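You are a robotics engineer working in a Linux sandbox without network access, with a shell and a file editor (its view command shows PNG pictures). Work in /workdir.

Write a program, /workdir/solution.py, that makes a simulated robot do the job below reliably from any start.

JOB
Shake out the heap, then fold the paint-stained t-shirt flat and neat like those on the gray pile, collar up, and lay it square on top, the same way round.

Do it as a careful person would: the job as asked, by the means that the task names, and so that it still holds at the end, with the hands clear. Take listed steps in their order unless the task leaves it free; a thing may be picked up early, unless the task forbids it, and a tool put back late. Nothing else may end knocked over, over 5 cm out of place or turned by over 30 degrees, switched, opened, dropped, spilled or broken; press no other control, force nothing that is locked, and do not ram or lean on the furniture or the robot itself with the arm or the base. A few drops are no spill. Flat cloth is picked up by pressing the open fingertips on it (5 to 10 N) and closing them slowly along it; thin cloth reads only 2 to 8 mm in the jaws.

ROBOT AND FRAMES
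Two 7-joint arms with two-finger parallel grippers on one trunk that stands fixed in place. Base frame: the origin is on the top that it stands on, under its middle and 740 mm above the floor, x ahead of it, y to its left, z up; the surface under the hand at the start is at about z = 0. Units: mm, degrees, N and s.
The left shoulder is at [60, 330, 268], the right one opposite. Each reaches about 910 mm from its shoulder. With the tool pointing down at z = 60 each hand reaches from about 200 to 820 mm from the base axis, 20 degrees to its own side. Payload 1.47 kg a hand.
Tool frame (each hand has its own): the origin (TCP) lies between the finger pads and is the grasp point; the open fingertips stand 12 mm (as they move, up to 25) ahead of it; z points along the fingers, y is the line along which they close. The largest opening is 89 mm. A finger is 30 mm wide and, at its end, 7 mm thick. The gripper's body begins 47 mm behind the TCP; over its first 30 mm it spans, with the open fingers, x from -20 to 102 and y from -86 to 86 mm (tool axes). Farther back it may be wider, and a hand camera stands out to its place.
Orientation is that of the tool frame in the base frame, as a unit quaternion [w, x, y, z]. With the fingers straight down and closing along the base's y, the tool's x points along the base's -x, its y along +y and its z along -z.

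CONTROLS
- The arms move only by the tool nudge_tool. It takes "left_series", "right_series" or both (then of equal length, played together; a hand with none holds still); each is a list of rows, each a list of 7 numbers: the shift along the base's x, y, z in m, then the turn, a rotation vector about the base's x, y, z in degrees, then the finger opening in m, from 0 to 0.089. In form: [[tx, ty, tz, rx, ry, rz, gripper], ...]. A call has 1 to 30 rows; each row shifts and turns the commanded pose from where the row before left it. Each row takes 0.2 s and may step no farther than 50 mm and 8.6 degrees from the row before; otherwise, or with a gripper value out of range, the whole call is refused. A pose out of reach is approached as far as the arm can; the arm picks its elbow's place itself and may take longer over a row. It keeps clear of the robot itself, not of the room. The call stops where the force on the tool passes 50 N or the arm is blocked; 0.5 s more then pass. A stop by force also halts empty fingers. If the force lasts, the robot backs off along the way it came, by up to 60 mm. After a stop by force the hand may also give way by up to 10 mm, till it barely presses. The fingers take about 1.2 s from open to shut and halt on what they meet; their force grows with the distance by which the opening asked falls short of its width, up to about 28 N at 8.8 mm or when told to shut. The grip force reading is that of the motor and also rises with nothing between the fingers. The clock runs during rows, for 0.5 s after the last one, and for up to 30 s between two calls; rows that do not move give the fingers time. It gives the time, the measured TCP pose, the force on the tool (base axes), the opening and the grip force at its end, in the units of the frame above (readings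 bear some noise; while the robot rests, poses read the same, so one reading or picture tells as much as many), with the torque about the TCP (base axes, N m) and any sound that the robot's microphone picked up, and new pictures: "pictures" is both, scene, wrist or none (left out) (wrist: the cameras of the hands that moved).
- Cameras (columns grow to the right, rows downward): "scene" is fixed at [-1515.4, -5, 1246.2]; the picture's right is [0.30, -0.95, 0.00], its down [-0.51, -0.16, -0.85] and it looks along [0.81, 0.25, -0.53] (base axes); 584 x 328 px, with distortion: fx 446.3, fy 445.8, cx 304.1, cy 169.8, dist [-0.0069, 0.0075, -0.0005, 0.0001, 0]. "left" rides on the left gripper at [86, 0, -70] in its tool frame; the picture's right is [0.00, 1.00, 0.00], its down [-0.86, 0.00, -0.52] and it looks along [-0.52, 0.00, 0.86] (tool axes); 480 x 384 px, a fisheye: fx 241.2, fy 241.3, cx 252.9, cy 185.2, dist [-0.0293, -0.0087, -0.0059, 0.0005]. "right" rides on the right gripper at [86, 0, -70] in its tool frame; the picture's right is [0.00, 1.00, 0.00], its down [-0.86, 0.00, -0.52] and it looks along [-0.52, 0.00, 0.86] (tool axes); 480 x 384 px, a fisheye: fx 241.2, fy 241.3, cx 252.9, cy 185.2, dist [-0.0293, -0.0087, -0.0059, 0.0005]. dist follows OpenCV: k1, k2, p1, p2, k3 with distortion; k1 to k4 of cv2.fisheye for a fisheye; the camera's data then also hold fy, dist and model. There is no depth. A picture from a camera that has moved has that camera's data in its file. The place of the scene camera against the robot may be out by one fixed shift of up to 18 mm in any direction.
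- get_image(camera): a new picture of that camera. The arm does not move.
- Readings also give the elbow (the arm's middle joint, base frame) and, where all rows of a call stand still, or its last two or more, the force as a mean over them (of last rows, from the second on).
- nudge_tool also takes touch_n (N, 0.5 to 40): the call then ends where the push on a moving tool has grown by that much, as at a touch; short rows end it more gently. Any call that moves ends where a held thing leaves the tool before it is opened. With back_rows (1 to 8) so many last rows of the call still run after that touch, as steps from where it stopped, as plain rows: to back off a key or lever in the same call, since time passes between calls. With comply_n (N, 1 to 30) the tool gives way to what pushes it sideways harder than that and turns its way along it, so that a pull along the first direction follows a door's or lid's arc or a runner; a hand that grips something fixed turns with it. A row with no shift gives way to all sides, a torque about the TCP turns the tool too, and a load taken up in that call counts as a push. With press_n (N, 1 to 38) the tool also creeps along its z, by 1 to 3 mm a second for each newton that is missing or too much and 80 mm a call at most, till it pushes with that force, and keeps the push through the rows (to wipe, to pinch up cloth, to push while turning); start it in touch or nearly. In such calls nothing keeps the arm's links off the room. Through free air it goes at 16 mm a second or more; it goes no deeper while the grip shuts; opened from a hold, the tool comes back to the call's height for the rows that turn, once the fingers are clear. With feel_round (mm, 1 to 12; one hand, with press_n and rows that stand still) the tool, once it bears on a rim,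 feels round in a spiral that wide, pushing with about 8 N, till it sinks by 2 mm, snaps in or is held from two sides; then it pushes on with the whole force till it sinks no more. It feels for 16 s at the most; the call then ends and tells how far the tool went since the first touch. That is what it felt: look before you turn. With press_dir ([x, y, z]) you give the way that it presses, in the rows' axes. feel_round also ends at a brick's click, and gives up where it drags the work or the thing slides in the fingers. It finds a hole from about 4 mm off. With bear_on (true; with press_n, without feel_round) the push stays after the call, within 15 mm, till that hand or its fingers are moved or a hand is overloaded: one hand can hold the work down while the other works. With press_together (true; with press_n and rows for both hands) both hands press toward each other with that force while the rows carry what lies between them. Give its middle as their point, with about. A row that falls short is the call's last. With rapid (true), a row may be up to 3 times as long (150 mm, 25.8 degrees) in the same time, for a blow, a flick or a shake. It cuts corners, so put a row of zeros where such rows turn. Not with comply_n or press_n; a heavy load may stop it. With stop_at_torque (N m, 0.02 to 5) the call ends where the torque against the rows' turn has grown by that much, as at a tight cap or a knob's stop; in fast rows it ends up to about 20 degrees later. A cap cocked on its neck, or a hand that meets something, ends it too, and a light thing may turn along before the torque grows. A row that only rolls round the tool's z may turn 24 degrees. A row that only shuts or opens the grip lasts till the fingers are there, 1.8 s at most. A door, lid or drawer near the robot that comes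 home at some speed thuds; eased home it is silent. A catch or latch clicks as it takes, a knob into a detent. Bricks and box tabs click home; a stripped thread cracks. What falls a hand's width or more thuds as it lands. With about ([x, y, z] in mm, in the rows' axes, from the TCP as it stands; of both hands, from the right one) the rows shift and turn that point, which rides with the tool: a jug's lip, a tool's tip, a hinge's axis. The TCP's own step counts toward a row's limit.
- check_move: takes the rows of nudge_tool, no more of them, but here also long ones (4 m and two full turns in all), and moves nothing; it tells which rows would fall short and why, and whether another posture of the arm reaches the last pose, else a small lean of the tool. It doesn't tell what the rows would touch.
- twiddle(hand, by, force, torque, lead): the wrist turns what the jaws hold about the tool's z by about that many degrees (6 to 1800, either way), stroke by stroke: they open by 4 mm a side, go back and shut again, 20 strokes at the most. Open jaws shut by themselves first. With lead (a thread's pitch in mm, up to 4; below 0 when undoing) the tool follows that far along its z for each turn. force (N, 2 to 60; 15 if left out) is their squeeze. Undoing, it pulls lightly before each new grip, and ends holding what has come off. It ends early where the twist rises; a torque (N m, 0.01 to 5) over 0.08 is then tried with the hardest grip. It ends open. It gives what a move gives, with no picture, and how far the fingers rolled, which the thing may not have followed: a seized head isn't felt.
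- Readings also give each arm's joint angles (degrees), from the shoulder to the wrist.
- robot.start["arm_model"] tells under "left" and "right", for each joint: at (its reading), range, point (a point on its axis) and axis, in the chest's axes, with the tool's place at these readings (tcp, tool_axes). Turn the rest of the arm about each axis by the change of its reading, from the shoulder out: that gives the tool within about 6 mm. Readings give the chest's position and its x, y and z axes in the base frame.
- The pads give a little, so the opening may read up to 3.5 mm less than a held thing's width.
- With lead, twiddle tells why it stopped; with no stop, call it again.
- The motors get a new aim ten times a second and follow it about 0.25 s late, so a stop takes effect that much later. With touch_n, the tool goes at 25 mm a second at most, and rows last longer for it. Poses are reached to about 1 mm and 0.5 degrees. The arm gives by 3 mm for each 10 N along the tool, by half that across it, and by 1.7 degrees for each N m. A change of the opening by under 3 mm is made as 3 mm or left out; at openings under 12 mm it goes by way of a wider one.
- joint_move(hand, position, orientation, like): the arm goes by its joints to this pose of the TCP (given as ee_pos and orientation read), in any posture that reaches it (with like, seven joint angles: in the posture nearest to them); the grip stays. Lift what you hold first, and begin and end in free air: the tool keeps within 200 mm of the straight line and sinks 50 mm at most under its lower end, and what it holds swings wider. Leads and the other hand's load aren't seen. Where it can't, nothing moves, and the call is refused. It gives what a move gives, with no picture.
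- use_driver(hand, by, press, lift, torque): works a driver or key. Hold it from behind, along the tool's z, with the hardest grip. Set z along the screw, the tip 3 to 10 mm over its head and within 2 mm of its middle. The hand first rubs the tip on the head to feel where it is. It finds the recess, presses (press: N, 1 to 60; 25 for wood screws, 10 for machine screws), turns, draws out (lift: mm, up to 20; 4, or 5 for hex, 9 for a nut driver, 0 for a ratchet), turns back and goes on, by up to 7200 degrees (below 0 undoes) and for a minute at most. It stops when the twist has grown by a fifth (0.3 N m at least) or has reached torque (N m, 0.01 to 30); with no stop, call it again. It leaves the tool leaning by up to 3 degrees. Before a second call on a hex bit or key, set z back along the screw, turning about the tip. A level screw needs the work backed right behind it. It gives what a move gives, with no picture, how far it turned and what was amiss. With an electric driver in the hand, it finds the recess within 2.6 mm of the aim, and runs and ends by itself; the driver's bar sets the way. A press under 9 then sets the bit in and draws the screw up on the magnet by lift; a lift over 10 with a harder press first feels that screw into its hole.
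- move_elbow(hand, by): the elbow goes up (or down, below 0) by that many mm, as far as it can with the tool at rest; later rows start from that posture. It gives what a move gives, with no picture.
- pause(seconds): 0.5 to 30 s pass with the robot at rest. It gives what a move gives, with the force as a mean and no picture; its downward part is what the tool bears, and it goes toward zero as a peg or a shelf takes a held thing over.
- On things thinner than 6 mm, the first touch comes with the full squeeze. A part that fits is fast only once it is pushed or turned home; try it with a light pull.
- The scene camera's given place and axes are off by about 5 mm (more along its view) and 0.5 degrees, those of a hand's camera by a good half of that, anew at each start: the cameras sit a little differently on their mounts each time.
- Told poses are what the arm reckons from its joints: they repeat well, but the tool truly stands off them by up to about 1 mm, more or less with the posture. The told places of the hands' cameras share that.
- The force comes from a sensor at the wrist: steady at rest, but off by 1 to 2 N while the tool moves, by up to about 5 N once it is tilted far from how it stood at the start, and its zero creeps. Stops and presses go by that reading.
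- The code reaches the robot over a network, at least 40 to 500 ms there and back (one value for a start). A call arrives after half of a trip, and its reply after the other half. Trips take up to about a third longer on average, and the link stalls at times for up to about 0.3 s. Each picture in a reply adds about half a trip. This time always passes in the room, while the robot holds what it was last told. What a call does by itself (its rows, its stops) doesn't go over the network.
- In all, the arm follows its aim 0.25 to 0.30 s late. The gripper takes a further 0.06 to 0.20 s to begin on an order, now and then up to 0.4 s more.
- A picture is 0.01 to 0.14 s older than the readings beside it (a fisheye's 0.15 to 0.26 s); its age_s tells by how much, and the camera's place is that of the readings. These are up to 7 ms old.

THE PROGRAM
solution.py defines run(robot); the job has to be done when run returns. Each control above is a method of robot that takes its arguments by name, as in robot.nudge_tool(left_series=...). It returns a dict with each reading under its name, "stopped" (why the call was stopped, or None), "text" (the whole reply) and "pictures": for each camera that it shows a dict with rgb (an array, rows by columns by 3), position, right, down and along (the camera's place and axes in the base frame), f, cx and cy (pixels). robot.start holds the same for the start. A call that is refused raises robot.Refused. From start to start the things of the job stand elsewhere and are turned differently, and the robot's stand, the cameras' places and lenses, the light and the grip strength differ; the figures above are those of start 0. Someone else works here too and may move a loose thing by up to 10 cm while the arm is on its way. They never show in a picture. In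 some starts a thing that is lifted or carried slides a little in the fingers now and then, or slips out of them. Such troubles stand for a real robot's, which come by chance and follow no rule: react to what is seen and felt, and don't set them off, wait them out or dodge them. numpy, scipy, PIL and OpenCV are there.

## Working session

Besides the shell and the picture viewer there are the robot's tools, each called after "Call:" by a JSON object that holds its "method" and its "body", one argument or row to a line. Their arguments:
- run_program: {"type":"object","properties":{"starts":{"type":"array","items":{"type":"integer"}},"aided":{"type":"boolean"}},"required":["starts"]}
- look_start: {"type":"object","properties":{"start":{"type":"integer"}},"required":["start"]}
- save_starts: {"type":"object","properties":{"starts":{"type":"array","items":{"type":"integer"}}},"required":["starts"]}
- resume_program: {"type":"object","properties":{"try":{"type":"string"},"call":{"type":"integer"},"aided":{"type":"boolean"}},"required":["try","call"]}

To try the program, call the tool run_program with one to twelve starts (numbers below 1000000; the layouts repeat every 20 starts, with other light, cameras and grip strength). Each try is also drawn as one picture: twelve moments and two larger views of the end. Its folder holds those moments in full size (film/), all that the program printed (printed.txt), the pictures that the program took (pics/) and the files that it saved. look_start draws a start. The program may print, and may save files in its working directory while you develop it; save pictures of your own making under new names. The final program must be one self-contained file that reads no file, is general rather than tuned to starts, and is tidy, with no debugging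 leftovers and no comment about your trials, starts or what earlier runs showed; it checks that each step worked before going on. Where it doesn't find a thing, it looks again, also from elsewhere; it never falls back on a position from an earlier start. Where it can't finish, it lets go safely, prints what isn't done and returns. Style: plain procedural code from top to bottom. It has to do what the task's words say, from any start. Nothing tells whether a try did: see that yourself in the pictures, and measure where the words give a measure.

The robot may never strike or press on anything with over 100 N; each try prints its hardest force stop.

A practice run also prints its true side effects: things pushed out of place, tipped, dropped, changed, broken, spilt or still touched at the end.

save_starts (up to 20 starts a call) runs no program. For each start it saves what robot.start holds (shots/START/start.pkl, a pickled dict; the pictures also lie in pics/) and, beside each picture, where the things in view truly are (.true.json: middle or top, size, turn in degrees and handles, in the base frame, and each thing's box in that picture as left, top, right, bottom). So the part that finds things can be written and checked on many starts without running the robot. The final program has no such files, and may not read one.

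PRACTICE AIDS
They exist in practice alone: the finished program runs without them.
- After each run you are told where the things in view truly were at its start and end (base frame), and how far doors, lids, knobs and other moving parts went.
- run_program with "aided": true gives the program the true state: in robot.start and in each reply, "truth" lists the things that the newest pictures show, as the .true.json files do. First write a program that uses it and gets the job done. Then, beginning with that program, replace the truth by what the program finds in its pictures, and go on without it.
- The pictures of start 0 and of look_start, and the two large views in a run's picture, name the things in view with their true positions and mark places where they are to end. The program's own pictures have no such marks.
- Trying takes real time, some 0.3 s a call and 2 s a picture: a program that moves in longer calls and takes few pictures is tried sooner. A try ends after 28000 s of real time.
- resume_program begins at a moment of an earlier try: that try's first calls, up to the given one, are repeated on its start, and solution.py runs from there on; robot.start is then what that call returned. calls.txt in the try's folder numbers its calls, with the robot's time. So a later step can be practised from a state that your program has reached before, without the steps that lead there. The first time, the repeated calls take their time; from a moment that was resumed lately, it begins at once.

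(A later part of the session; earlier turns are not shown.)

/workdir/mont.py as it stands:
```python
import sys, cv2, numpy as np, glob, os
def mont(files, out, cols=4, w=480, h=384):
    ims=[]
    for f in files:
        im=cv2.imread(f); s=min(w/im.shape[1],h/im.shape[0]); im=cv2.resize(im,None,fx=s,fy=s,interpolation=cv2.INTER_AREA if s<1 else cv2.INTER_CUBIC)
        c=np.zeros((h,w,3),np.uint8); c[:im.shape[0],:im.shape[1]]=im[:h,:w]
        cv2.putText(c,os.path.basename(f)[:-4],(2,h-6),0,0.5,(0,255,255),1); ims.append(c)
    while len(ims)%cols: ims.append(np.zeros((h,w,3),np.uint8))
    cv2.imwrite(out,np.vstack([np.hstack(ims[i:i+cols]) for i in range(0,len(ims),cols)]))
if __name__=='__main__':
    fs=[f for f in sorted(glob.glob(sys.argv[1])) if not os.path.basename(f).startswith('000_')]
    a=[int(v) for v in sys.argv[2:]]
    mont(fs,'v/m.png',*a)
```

```bash
cd /workdir; for s in 0 2 5 10; do echo == $s; grep -v "^gap" runs/014_start$s/out.txt | cut -c1-170; cat runs/014_start$s/printed.txt; done
```

```text
== 0
   truth #0 [[167, -87, 2], [223, 41, 1], [291, -59, 2], [146, -16, 1], [267, 177, 2]] open 0.13 top 131.0 down
pile [437. 490.  -9. 361. 288.]
pinched #9 t=19.1 wall=356 | l [324, 22, 0] w=8.4 ff=14 F=[-1.2, 5.5, 24.1] | r [500, -350, 620] w=59.2 ff=0 F=[0.1, 0.0, 0.5]
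   truth #14 [[502, -186, 1], [432, -281, 29], [481, -341, 1], [390, -19, 6], [492, -196, 6]] open 0.19 top 120.0 up
pinched #15 t=42.5 wall=939 | l [400, 330, 480] w=60.0 ff=0 F=[-0.1, 0.1, -0.3] | r [402, 0, 0] w=6.0 ff=13 F=[1.3, -1.6, 7.7]
   swivel right -7 [-2. 29.] joint j1 -1 err 1.0
   truth #20 [[383, -285, 32], [385, -130, 2], [415, -144, 35], [470, -319, 332], [531, -340, 27]] open 0.15 top 379.0 down
pinched #21 t=58.9 wall=1381 | l [394, -148, 0] w=4.8 ff=17 F=[0.4, -0.2, 3.8] | r [480, -340, 345] w=4.8 ff=28 F=[-0.1, 0.0, -0.3]
   truth #30 [[678, -38, 423], [602, 184, 679], [576, 211, 696], [595, -352, 666], [644, -68, 501]] open 0.17 top 701.0 up
   truth #32 [[377, -31, 2], [299, 185, 236], [296, 206, 272], [319, -353, 232], [357, -69, 62]] open 0.16 top 272.0 down
   truth #33 [[377, -31, 2], [299, 185, 236], [296, 205, 271], [319, -353, 232], [341, -69, 58]] open 0.17 top 272.0 down
   ribs 0 0
   turn ('left', 0)
   truth #35 [[384, -50, 2], [320, 189, 12], [365, 184, 1], [319, -358, 140], [374, -94, 11]] open 0.26 top 183.0 down
pinched #36 t=84.3 wall=1793 | l [396, -154, 0] w=4.8 ff=17 F=[0.9, -1.1, 5.0] | r [330, -370, 150] w=4.8 ff=28 F=[0.0, 0.4, -0.4]
   truth #41 [[623, -113, 611], [503, -46, 247], [585, -10, 272], [589, -351, 670], [591, -79, 651]] open 0.11 top 703.0 down
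   truth #43 [[279, -119, 211], [407, 0, 13], [430, 0, 12], [324, -372, 214], [243, -106, 250]] open 0.2 top 313.0 down
   ribs 153 20
   turn ('left', 0)
   truth #46 [[247, -146, 30], [407, 1, 12], [429, 1, 11], [324, -379, 138], [243, -152, 55]] open 0.26 top 182.0 down
pinched #47 t=107.2 wall=2083 | l [468, -170, 0] w=4.3 ff=28 F=[-0.4, 0.3, 5.4] | r [346, -379, 150] w=4.8 ff=28 F=[0.0, 0.0, 0.2]
   truth #57 [[597, -190, 287], [615, 167, 431], [601, 144, 437], [584, -359, 658], [570, -162, 402]] open 0.1 top 702.0 up
   truth #59 [[459, -132, 2], [186, 153, 43], [178, 112, 50], [320, -382, 204], [291, -138, 2]] open 0.2 top 322.0 up
   truth #60 [[459, -132, 2], [210, 153, 42], [193, 112, 50], [320, -382, 204], [291, -138, 2]] open 0.2 top 322.0 up
   ribs 128 86
   held fit [982. 708. 134.] 0.0 0.0
   turn ('right', 0)
   truth #62 [[463, -132, 2], [212, 158, 13], [170, 111, 1], [383, -385, 19], [297, -137, 2]] open 0.3 top 178.0 up
pinched #63 t=134.4 wall=2366 | l [208, 111, 150] w=3.6 ff=28 F=[0.7, -0.4, -0.4] | r [434, -124, 0] w=4.0 ff=28 F=[-0.2, 0.9, 5.2]
   truth #71 [[610, -360, 692], [614, -8, 463], [612, 91, 438], [550, -207, 202], [543, 131, 276]] open 0.12 top 701.0 up
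   swivel right 13 [ 1. 30.] joint j1 -2 err 0.0
   truth #74 [[352, -362, 213], [266, -7, 64], [236, 84, 55], [520, -132, 4], [321, 171, 2]] open 0.31 top 322.0 up
   truth #75 [[352, -363, 213], [261, -8, 64], [236, 82, 55], [520, -132, 4], [321, 171, 2]] open 0.31 top 322.0 up
   ribs 52 184
   turn ('left', 0)
   truth #77 [[353, -363, 153], [274, -54, 6], [235, 76, 12], [520, -132, 4], [317, 166, 2]] open 0.38 top 173.0 up
pinched #78 t=160.8 wall=2797 | l [508, -144, 1] w=4.0 ff=28 F=[-0.8, -0.1, 2.5] | r [346, -379, 150] w=4.0 ff=28 F=[0.0, 0.1, 0.2]
   truth #87 [[609, -359, 692], [533, -368, 261], [617, -35, 39], [594, 130, 683], [581, 114, 331]] open 0.1 top 701.0 down
   truth #89 [[353, -362, 214], [532, -383, 2], [697, 69, -12], [207, 94, 299], [334, 153, 2]] open 0.58 top 317.0 up
   ribs 88 166
   held fit [ 344. -412.   86.] 676.0 9940.0
   stains held 1452.0
folded #91 t=180.1 wall=2959 | l [306, 120, 18] w=3.6 ff=28 F=[-1.1, -2.4, 0.3] | r [323, -384, 18] w=4.0 ff=27 F=[-0.1, 2.1, 0.5]
   truth #93 [[351, -371, 9], [532, -383, 2], [696, 69, -11], [305, 79, 20], [333, 157, 2]] open 0.66 top 49.0 up
   ribs 84 234
   flat fit [ 347. -417.   87.] 1808.0 stains 1748.0
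   edge [-117. -128. -136. -143. -125. -188. -208. -219.] exact False face up True
Starting over: the shirt lies too far out
== 2
   truth #0 [[118, 126, 2], [232, 47, 1], [121, 0, 2], [191, 134, 1], [357, -23, 2]] open 0.13 top 131.0 down
pile [426. 335.   8. 354. 282.]
pinched #9 t=14.3 wall=123 | l [346, -12, 0] w=7.7 ff=18 F=[-1.6, 0.0, 13.4] | r [500, -350, 620] w=59.6 ff=0 F=[0.4, -0.9, -0.3]
   truth #14 [[353, -33, 2], [487, -55, 2], [487, -186, 35], [324, -122, 31], [484, -297, 52]] open 0.16 top 129.0 down
pinched #15 t=39.7 wall=713 | l [400, 330, 480] w=60.5 ff=0 F=[0.3, -0.2, -0.1] | r [444, -46, 0] w=5.9 ff=15 F=[0.4, 0.4, 7.2]
   truth #19 [[496, -304, 201], [459, -312, 291], [521, -165, 9], [381, -193, 34], [420, -253, 1]] open 0.14 top 369.0 down
pinched #20 t=65.0 wall=1282 | l [536, -180, 2] w=4.8 ff=8 F=[-0.6, -0.8, 3.6] | r [480, -340, 345] w=4.4 ff=28 F=[0.1, -0.4, -0.4]
   truth #29 [[585, -300, 532], [582, -349, 620], [597, 194, 680], [614, -190, 133], [605, 105, 345]] open 0.12 top 699.0 down
   truth #31 [[298, -301, 111], [292, -349, 193], [297, 194, 239], [583, -193, 1], [457, 108, 5]] open 0.4 top 262.0 down
   ribs 54 276
   turn ('left', 0)
   truth #34 [[288, -321, 21], [288, -360, 98], [348, 137, 8], [583, -193, 1], [450, 102, 4]] open 0.43 top 173.0 up
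pinched #35 t=94.4 wall=1728 | l [602, -150, 4] w=4.4 ff=28 F=[-1.1, -0.8, 5.1] | r [330, -370, 150] w=4.4 ff=27 F=[0.3, 0.4, -0.2]
   truth #43 [[591, -326, 537], [599, -363, 617], [564, -125, 148], [597, 114, 648], [534, 122, 422]] open 0.13 top 700.0 up
   truth #45 [[305, -385, 88], [331, -428, 163], [553, -97, 2], [205, 45, 254], [229, 58, 41]] open 0.3 top 315.0 up
   ribs 74 125
   turn ('left', 0)
   truth #48 [[295, -409, 28], [326, -442, 98], [553, -96, 2], [207, -13, 25], [218, 55, 2]] open 0.36 top 172.0 up
pinched #49 t=122.3 wall=2029 | l [550, -114, 1] w=3.5 ff=28 F=[-0.7, -0.7, 3.7] | r [346, -434, 150] w=4.0 ff=28 F=[0.6, 0.0, -0.3]
   truth #58 [[613, -267, 582], [604, -347, 618], [598, 193, 679], [530, -121, 251], [587, 70, 342]] open 0.14 top 699.0 down
   truth #60 [[308, -265, 146], [309, -342, 186], [297, 194, 239], [496, -135, 3], [435, 68, 4]] open 0.26 top 263.0 down
   ribs 46 84
   turn ('right', 0)
   truth #63 [[300, -225, 25], [315, -296, 12], [297, 194, 149], [496, -135, 3], [435, 69, 3]] open 0.32 top 173.0 up
pinched #64 t=149.7 wall=2310 | l [300, 201, 150] w=3.5 ff=28 F=[0.2, -0.5, -0.1] | r [516, -92, 0] w=4.0 ff=28 F=[0.4, -0.2, 5.8]
   truth #71 [[571, -307, 96], [560, 108, 200], [598, 141, 680], [634, -357, 532], [630, -229, 617]] open 0.13 top 710.0 down
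   swivel right 9 [ 5. 27.] joint j1 -1 err 0.0
   truth #74 [[702, -268, 0], [469, 125, 2], [204, 52, 293], [372, -460, 80], [311, -289, 165]] open 0.53 top 318.0 up
   ribs 28 410
   truth #77 [[598, -281, 2], [346, 105, 2], [204, 52, 393], [362, -458, 179], [310, -289, 265]] open 0.39 top 418.0 up
   turn ('right', 50)
   truth #80 [[599, -281, 2], [343, 102, 3], [203, 53, 149], [361, -467, 16], [314, -245, 6]] open 0.46 top 174.0 up
pinched #81 t=180.4 wall=2815 | l [207, 59, 150] w=3.5 ff=28 F=[0.3, -0.2, -0.3] | r [396, 22, 0] w=4.0 ff=28 F=[0.3, -0.6, 4.4]
   truth #92 [[633, -305, 350], [642, -379, 623], [600, 147, 678], [560, -57, 64], [514, 21, 386]] open 0.12 top 692.0 up
   swivel right 7 [10. 27.] joint j1 -1 err 0.0
   truth #95 [[548, -497, 3], [355, -430, 137], [203, 58, 292], [649, 26, 2], [307, -45, 15]] open 0.48 top 317.0 down
   ribs 90 266
   held fit [ 318. -498.   90.] 2736.0 16412.0
   stains held 0.0
folded #97 t=208.5 wall=3051 | l [302, 84, 18] w=3.5 ff=28 F=[0.5, -0.8, 0.0] | r [323, -439, 18] w=4.0 ff=28 F=[-0.2, 0.8, 0.5]
   truth #99 [[544, -498, 4], [283, -445, 5], [290, 72, 1], [649, 26, 2], [310, -48, 2]] open 0.55 top 61.0 down
   ribs 91 757
   flat fit [ 311. -511.   90.] 5112.0 stains 0.0
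   edge [ -59.  -74.  -86.  -97. -107. -110.  -74. -117.] exact False face up False
   TIGHT right [-51. -24.] [ 430. -270.  480.    0.   12.    0.   60.] [ 507. -484.   -1.   58.    0.    0.    0.]
   TIGHT right [-51. -25.] [ 430. -270.  480.    0.   12.    0.   60.] [ 531. -498.   29.   58.    0.    0.   55.]
   TIGHT right [-51. -43.] [ 497. -422.  239.   39.    4.    0.   57.] [ 531. -498.   29.   58.    0.    0.   55.]
Starting over: an arm has no room
== 5
   truth #0 [[134, 144, 2], [233, 46, 1], [115, 19, 2], [208, 139, 1], [344, -44, 2]] open 0.13 top 131.0 down
pile [439. 467.   4. 353. 283.]
pinched #9 t=14.5 wall=145 | l [336, -22, 0] w=7.7 ff=16 F=[-3.1, -2.1, 14.0] | r [500, -350, 620] w=60.5 ff=0 F=[-0.9, 0.1, -0.4]
   truth #14 [[366, -19, 2], [443, -66, 1], [469, -241, 16], [361, -67, 56], [459, -284, 39]] open 0.15 top 126.0 down
pinched #15 t=34.2 wall=621 | l [400, 330, 480] w=59.8 ff=0 F=[0.2, -0.1, 0.1] | r [406, -40, 0] w=6.6 ff=16 F=[0.8, 0.1, 11.0]
   swivel right -7 [-2. 29.] joint j1 -1 err 3.0
   truth #20 [[466, -322, 335], [355, -331, 7], [442, -140, 1], [519, -319, 25], [432, -147, 35]] open 0.14 top 373.0 down
pinched #21 t=50.3 wall=1149 | l [440, -124, 0] w=3.5 ff=28 F=[-0.3, 2.4, 12.7] | r [480, -340, 345] w=5.9 ff=14 F=[0.0, 0.0, -0.4]
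   truth #31 [[594, -361, 663], [572, -203, 327], [574, 249, 649], [622, -153, 285], [597, 172, 475]] open 0.13 top 696.0 down
   truth #33 [[315, -361, 233], [392, -218, 2], [268, 253, 195], [517, -141, 8], [323, 171, 34]] open 0.25 top 264.0 up
   ribs 59 95
   turn ('left', 0)
   truth #36 [[312, -362, 142], [394, -229, 2], [263, 201, 12], [519, -147, 7], [295, 140, 2]] open 0.3 top 176.0 up
pinched #37 t=84.0 wall=1731 | l [510, -150, 0] w=3.8 ff=11 F=[-1.1, -0.1, 2.8] | r [330, -370, 150] w=5.2 ff=28 F=[-0.3, 0.5, -0.5]
   truth #45 [[595, -361, 663], [547, -354, 274], [600, -119, 47], [592, 92, 685], [585, 83, 334]] open 0.09 top 697.0 down
   truth #47 [[332, -380, 206], [514, -389, 2], [699, 15, -11], [216, 54, 303], [342, 121, 2]] open 0.56 top 313.0 up
   ribs 90 789
   held fit [ 353. -460.   90.] 3120.0 16848.0
   stains held 948.0
folded #49 t=104.0 wall=1942 | l [315, 79, 18] w=3.5 ff=9 F=[-0.2, -1.0, -0.7] | r [323, -384, 18] w=4.9 ff=28 F=[-0.6, 1.4, 1.2]
   truth #51 [[315, -370, 32], [514, -389, 2], [700, 15, -10], [319, 65, 29], [344, 121, 2]] open 0.65 top 55.0 up
   ribs 89 758
   flat fit [ 349. -452.   89.] 3668.0 stains 1732.0
   edge [ -94. -109. -119. -128. -138. -119. -171. -184.] exact False face up True
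   swivel right -28 [-15.  29.] joint j1 -87 err 5.0
far side #55 t=113.9 wall=2006 | l [638, 27, 0] w=0.0 ff=12 F=[0.8, -0.8, 3.7] | r [545, -428, -1] w=0.0 ff=23 F=[0.8, -0.5, 5.9]
   truth #57 [[316, -369, 32], [513, -383, 2], [698, 25, -11], [319, 65, 29], [344, 121, 2]] open 0.65 top 55.0 up
   ribs 90 752
   flat fit [ 351. -452.   90.] 3724.0 stains 1712.0
far side #59 t=121.9 wall=2063 | l [640, 28, -1] w=0.0 ff=17 F=[1.2, -0.4, 3.9] | r [547, -428, -2] w=0.0 ff=20 F=[1.0, -0.3, 5.5]
   truth #61 [[320, -367, 31], [513, -380, 2], [696, 34, -12], [318, 65, 29], [343, 122, 2]] open 0.65 top 55.0 up
   ribs 90 679
   flat fit [ 357. -450.   90.] 3756.0 stains 1708.0
far side #63 t=130.1 wall=2114 | l [639, 33, -3] w=2.1 ff=23 F=[1.0, -0.7, 5.2] | r [552, -423, -3] w=0.0 ff=23 F=[0.8, -0.2, 6.9]
   ribs 91 509
   flat fit [ 359. -449.   91.] 3616.0 stains 1724.0
Starting over: no hold on the far side
== 10
   truth #0 [[94, 0, 2], [226, 46, 1], [198, -72, 2], [131, 64, 1], [356, 105, 2]] open 0.13 top 131.0 down
pile [436. 513.  17. 350. 282.]
   swivel right -7 [ 5. 37.] joint j1 -1 err 0.0
pinched #10 t=14.4 wall=161 | l [346, 72, 0] w=10.5 ff=22 F=[-2.5, -3.9, 16.2] | r [500, -350, 620] w=59.5 ff=0 F=[-0.4, 0.5, 0.3]
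   truth #15 [[386, -16, 11], [437, -112, 1], [423, -252, 15], [421, -151, 65], [496, -284, 39]] open 0.14 top 120.0 down
pinched #16 t=33.7 wall=629 | l [400, 330, 480] w=60.5 ff=0 F=[0.0, 0.1, 0.0] | r [388, -36, 0] w=4.5 ff=24 F=[0.2, -0.9, 4.7]
   truth #20 [[496, -340, 349], [367, -377, 2], [394, -104, 1], [452, -192, 37], [493, -101, 9]] open 0.19 top 365.0 down
pinched #21 t=47.5 wall=973 | l [396, -84, 0] w=4.9 ff=16 F=[-0.3, -1.1, 2.5] | r [480, -340, 345] w=3.8 ff=23 F=[-0.2, -0.1, -0.4]
   truth #31 [[606, -360, 691], [582, 24, 618], [599, 311, 675], [616, -145, 230], [586, 197, 363]] open 0.16 top 696.0 down
   truth #33 [[343, -361, 245], [274, 26, 192], [298, 309, 238], [597, -130, 3], [433, 210, 2]] open 0.38 top 265.0 down
   truth #34 [[343, -361, 245], [277, 27, 178], [298, 309, 238], [597, -130, 3], [433, 210, 2]] open 0.38 top 265.0 down
   ribs 46 227
   turn ('left', 0)
   truth #36 [[343, -361, 153], [258, -19, 8], [316, 271, 22], [599, -130, 1], [426, 202, 2]] open 0.42 top 167.0 down
pinched #37 t=82.2 wall=1676 | l [584, -124, 2] w=3.5 ff=24 F=[0.0, 0.1, 2.3] | r [330, -370, 150] w=3.8 ff=24 F=[0.1, 0.6, -0.3]
   truth #44 [[606, -359, 691], [529, -402, 244], [600, -15, 38], [606, 145, 677], [595, 168, 347]] open 0.09 top 694.0 down
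   truth #46 [[351, -363, 215], [603, -391, 10], [667, 137, 9], [213, 112, 292], [294, 207, 10]] open 0.63 top 315.0 up
   ribs 96 550
   held fit [ 375. -384.   94.] 1724.0 4668.0
   stains held 1308.0
folded #48 t=102.4 wall=1869 | l [306, 124, 18] w=3.5 ff=24 F=[-0.3, -1.2, 0.2] | r [323, -384, 18] w=3.8 ff=24 F=[0.2, 0.8, 0.3]
   truth #50 [[338, -361, 29], [603, -391, 10], [667, 137, 9], [314, 125, 17], [293, 208, 2]] open 0.72 top 43.0 up
   ribs 97 744
   flat fit [ 374. -377.   94.] 7388.0 stains 1840.0
   edge [-129. -134. -140. -145. -113. -162. -171. -176.] exact False face up True
   swivel right 5 [ 6. 30.] joint j1 1 err 0.0
far side #54 t=112.5 wall=1920 | l [622, 125, -1] w=4.5 ff=8 F=[0.1, 0.5, 3.6] | r [567, -337, -1] w=4.5 ff=8 F=[-1.7, 0.2, 6.7]
   truth #57 [[594, -401, 165], [585, -364, 624], [616, 145, 714], [545, 102, 41], [667, 107, 372]] open 0.1 top 727.0 down
   truth #59 [[643, -417, 4], [341, -410, 223], [230, 81, 297], [694, 116, -11], [322, 165, 7]] open 0.66 top 314.0 down
   held fit [ 406. -412.   96.] 2656.0 layout [ 420. -390.  102.]
   stains held 0.0
folded #61 t=125.7 wall=2078 | l [315, 80, 18] w=3.1 ff=24 F=[-0.2, -0.2, 0.2] | r [323, -384, 18] w=4.5 ff=7 F=[0.3, 0.0, 0.0]
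   truth #63 [[643, -417, 4], [345, -407, 15], [346, 104, 10], [694, 116, -11], [322, 168, 2]] open 0.75 top 46.0 down
   ribs 97 1038
   flat fit [ 411. -444.   96.] 7244.0 stains 0.0
   edge [-150. -160. -165. -171. -174. -140. -171. -188.] exact False face up False
Starting over: the shirt lies too far out
pinched #74 t=144.4 wall=2157 | l [634, 118, 0] w=3.8 ff=24 F=[-0.6, -0.9, 2.7] | r [500, -350, 620] w=59.8 ff=0 F=[-0.4, 0.9, 0.3]
   truth #79 [[405, -40, 17], [438, -2, 2], [486, 32, 6], [462, -354, 59], [410, -195, 43]] open 0.21 top 90.0 down
pinched #80 t=164.5 wall=2321 | l [400, 330, 480] w=59.8 ff=0 F=[0.2, 0.3, -0.2] | r [486, 12, 0] w=5.9 ff=15 F=[0.7, -0.5, 8.4]
   truth #84 [[437, -8, 2], [383, -255, 2], [497, -338, 357], [445, -190, 1], [367, -342, 60]] open 0.21 top 361.0 up
pinched #85 t=178.5 wall=2453 | l [460, -12, 0] w=5.6 ff=18 F=[-0.6, -0.9, 3.8] | r [480, -340, 345] w=4.9 ff=24 F=[0.0, 0.2, -0.3]
   truth #94 [[599, 296, 668], [578, 77, 383], [600, -356, 696], [622, 113, 260], [607, -233, 406]] open 0.13 top 705.0 up
   truth #96 [[289, 297, 230], [325, 70, 2], [341, -358, 254], [566, 90, 1], [398, -246, 2]] open 0.35 top 265.0 down
   ribs 131 412
   turn ('left', 0)
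   truth #99 [[265, 311, 2], [322, 52, 1], [343, -358, 163], [561, 90, 1], [406, -254, 2]] open 0.38 top 166.0 down
pinched #100 t=204.5 wall=2890 | l [546, 104, 0] w=3.8 ff=24 F=[-0.2, -1.2, 3.0] | r [330, -370, 150] w=4.9 ff=24 F=[0.1, 0.5, -0.6]
   truth #107 [[595, 189, 146], [588, -272, 143], [600, -356, 696], [597, 282, 686], [643, -95, 587]] open 0.14 top 696.0 up
   truth #109 [[600, 185, 2], [570, -272, 9], [342, -358, 254], [303, 280, 246], [341, -93, 139]] open 0.48 top 261.0 down
   ribs 1 526
   truth #112 [[594, 187, 2], [566, -272, 3], [342, -358, 304], [302, 280, 296], [336, -93, 188]] open 0.45 top 311.0 down
   truth #113 [[594, 187, 2], [566, -272, 3], [342, -358, 304], [302, 280, 296], [344, -93, 190]] open 0.45 top 311.0 down
   turn ('right', 50)
   truth #115 [[596, 189, 2], [563, -272, 2], [378, -362, 15], [302, 280, 158], [339, -53, 7]] open 0.54 top 171.0 down
pinched #116 t=238.4 wall=3193 | l [300, 271, 150] w=3.5 ff=23 F=[0.0, 0.0, -0.4] | r [594, 176, 4] w=4.5 ff=6 F=[0.5, -0.1, 2.5]
   truth #126 [[622, -363, 676], [604, -427, 242], [584, 19, 49], [600, 161, 683], [561, -18, 392]] open 0.08 top 694.0 down
   swivel right 15 [-4. 30.] joint j1 -2 err 1.0
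   truth #129 [[354, -368, 194], [601, -396, 15], [638, 130, 1], [210, 124, 301], [310, -33, 20]] open 0.51 top 312.0 up
   ribs 98 712
   held fit [ 378. -436.   99.] 3092.0 17720.0
   stains held 1272.0
folded #131 t=262.5 wall=3419 | l [303, 136, 18] w=3.1 ff=24 F=[0.0, -1.6, 0.0] | r [323, -384, 18] w=3.5 ff=24 F=[0.7, 1.7, 0.0]
   truth #133 [[342, -375, 16], [601, -396, 15], [637, 130, 1], [292, 108, 11], [307, -34, 1]] open 0.59 top 54.0 up
   ribs 98 851
   flat fit [ 379. -437.   99.] 7852.0 stains 1168.0
   edge [-124. -125. -125. -128. -128.  -88. -130. -123.] exact False face up True
   swivel right 4 [ 6. 26.] joint j1 4 err 0.0
far side #137 t=272.4 wall=3465 | l [588, 83, -1] w=5.6 ff=8 F=[0.3, 0.2, 2.6] | r [569, -381, -1] w=2.8 ff=11 F=[1.2, -0.8, 4.3]
   truth #140 [[589, -358, 161], [588, -337, 630], [635, 163, 717], [532, 141, 56], [658, 80, 369]] open 0.11 top 738.0 down
   truth #142 [[640, -352, 4], [342, -382, 226], [254, 97, 300], [662, 180, 6], [366, 27, 6]] open 0.58 top 317.0 down
   held fit [ 417. -396.  101.] 1676.0 layout [ 420. -390.  102.]
   stains held 0.0
   swivel left -5 [-9. 37.] elbow j1 161 err 1.0
folded #145 t=286.8 wall=3614 | l [317, 75, 18] w=3.5 ff=24 F=[-0.2, -0.3, 0.0] | r [320, -390, 18] w=2.8 ff=10 F=[0.4, -0.1, -0.2]
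   truth #147 [[640, -352, 4], [341, -395, 8], [323, 120, 17], [662, 180, 6], [366, 26, 6]] open 0.66 top 47.0 down
   ribs 102 857
   flat fit [ 415. -395.  101.] 4620.0 stains 0.0
   edge [-164. -167. -169. -170. -140. -129. -165. -164.] exact True face up False
far side #150 t=296.2 wall=3673 | l [608, 131, -1] w=3.8 ff=24 F=[0.5, 0.2, 2.5] | r [603, -334, -1] w=3.1 ff=7 F=[-1.1, 0.3, 5.5]
folded #151 t=300.4 wall=3734 | l [286, 71, 18] w=3.8 ff=24 F=[0.1, 0.0, 0.3] | r [457, -361, 18] w=3.1 ff=7 F=[0.1, 0.4, 0.0]
   truth #153 [[420, -374, 9], [342, -394, 9], [292, 126, 18], [258, 111, 48], [355, 30, 6]] open 0.43 top 58.0 down
   strip [-177.   95.   -4.  567.] [[-153.  492.]
 [  71.  535.]]
   pile [437.89855576 514.44360352  16.96614681 348.54675839 281.75555556]
   swivel left -5 [-1. 27.] joint j1 124 err 8.0
shoulders #159 t=311.9 wall=3814 | l [175, 61, -1] w=21.7 ff=19 F=[-0.1, 1.3, 8.0] | r [388, 144, -1] w=7.3 ff=15 F=[-0.3, 3.2, 11.1]
   OFF #160 t=313.6 wall=3835 | l [312, 138, 584] w=0.0 ff=20 F=[0.1, 0.0, -0.1] | r [485, -5, 584] w=4.9 ff=24 F=[-0.2, 0.0, -1.0]
['stopped in row 5 (left hand): the held thing left the tool; the commanded pose is now the measured one']
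Starting over: stopped in row 5 (left hand): the held thing left the tool; the commanded pose is now the measured one
   truth #161 [[412, -367, 9], [333, -383, 9], [322, 109, 74], [278, 77, 67], [382, 25, 27]] open 0.4 top 156.0 down
```

```bash
cd /workdir; ls runs/014_start10/; python mont.py 'runs/014_start10/d*_[hfs]*.png' 2 650 320
```

```text
calls.txt
d009_tip.png
d015_tip.png
d020_tip.png
d034_laid.png
d036_tip.png
d047_held.png
d051_flat.png
d060_held.png
d064_flat.png
d073_tip.png
d079_tip.png
d084_tip.png
d097_laid.png
d099_tip.png
d110_laid.png
d115_tip.png
d130_held.png
d134_flat.png
d143_held.png
d148_flat.png
d154_strip.png
film
film.png
log.jsonl
out.txt
pics
printed.txt
solution.py
```

View /workdir/v/m.png

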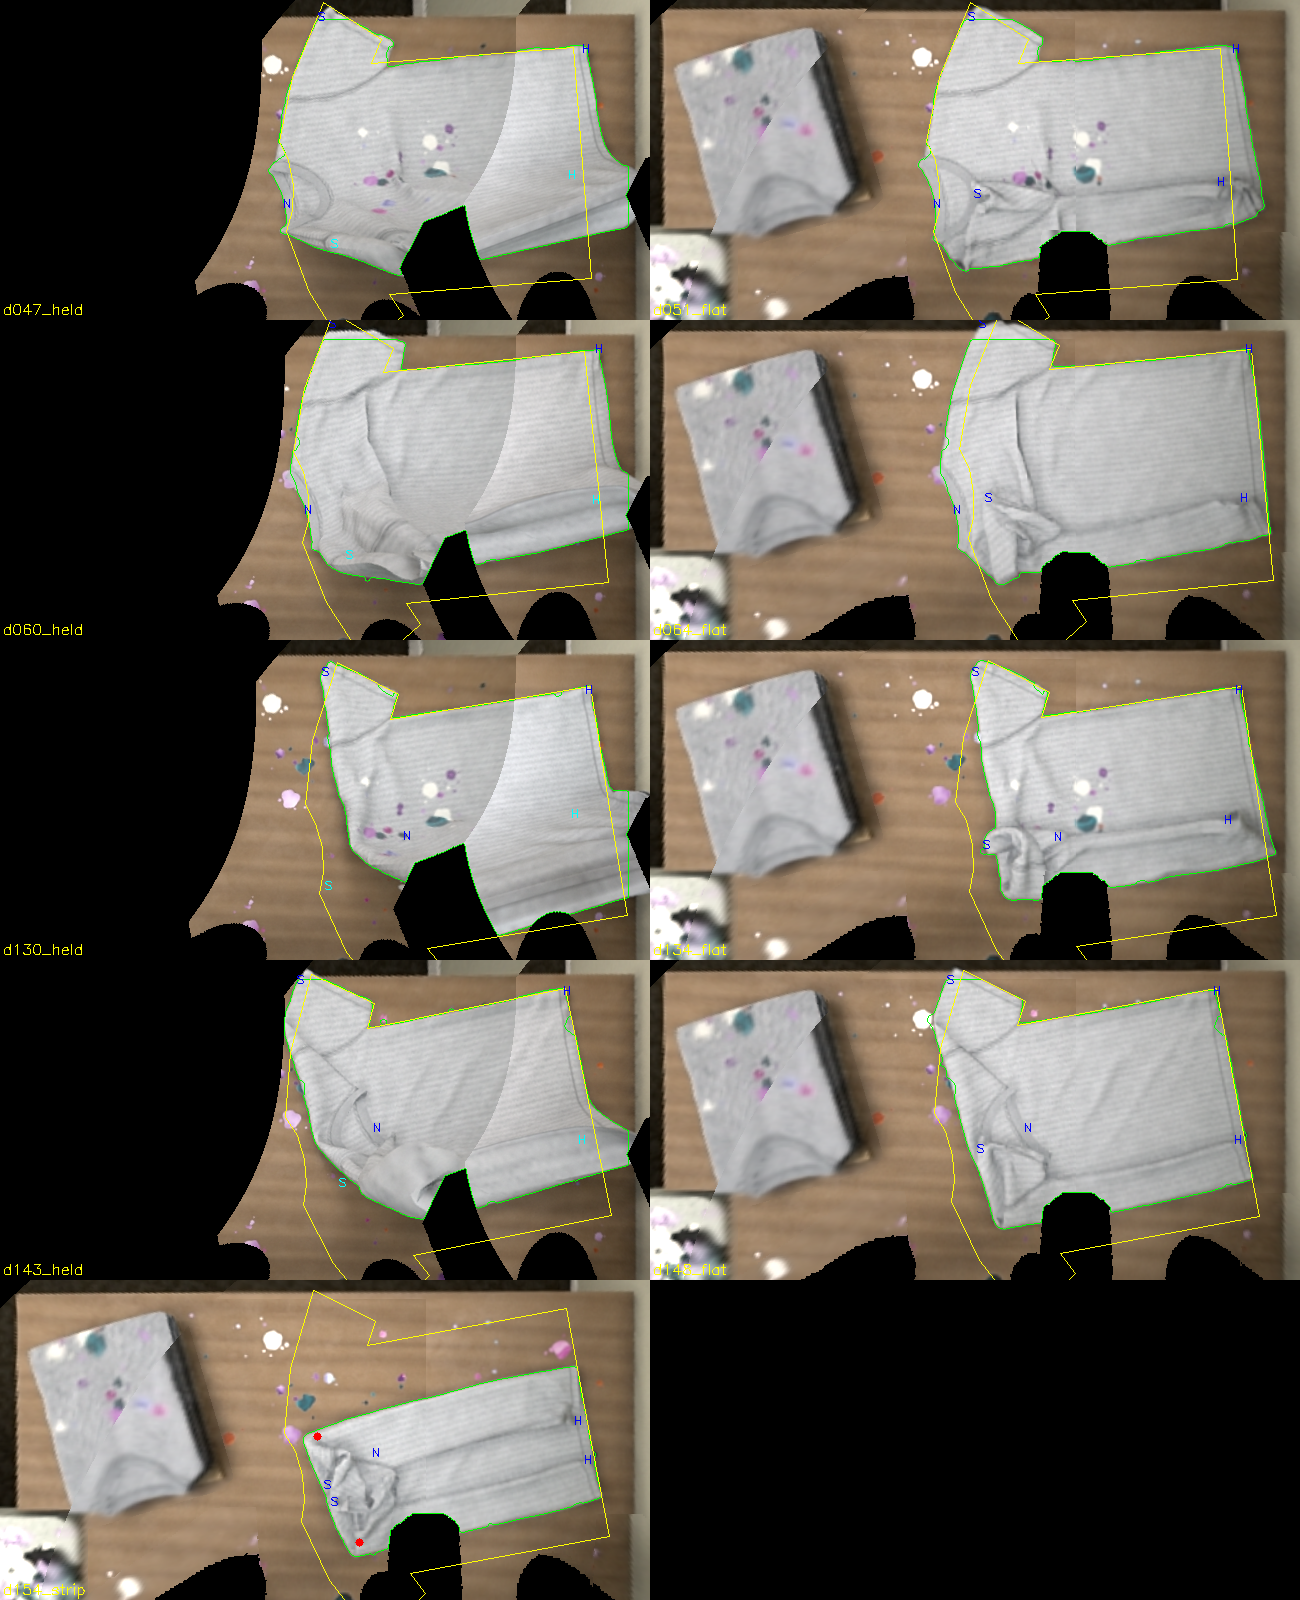

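```bash
cd /workdir; mkdir -p tmp/m; rm -f tmp/m/*; for s in 0 5 2; do for f in runs/014_start$s/d*_[hf]*.png; do cp $f tmp/m/s${s}_$(basename $f); done; done; rm tmp/m/s5_d05[89]* tmp/m/s5_d06*; python mont.py 'tmp/m/*.png' 2 650 320; cp v/m.png v/m1.png; python mont.py 'runs/014_start0/d*_[tl]*.png' 3 520 256; cp v/m.png v/m2.png;  python mont.py 'runs/014_start2/d*_[tl]*.png' 3 520 256; cp v/m.png v/m3.png
```

```text
(no output)
```

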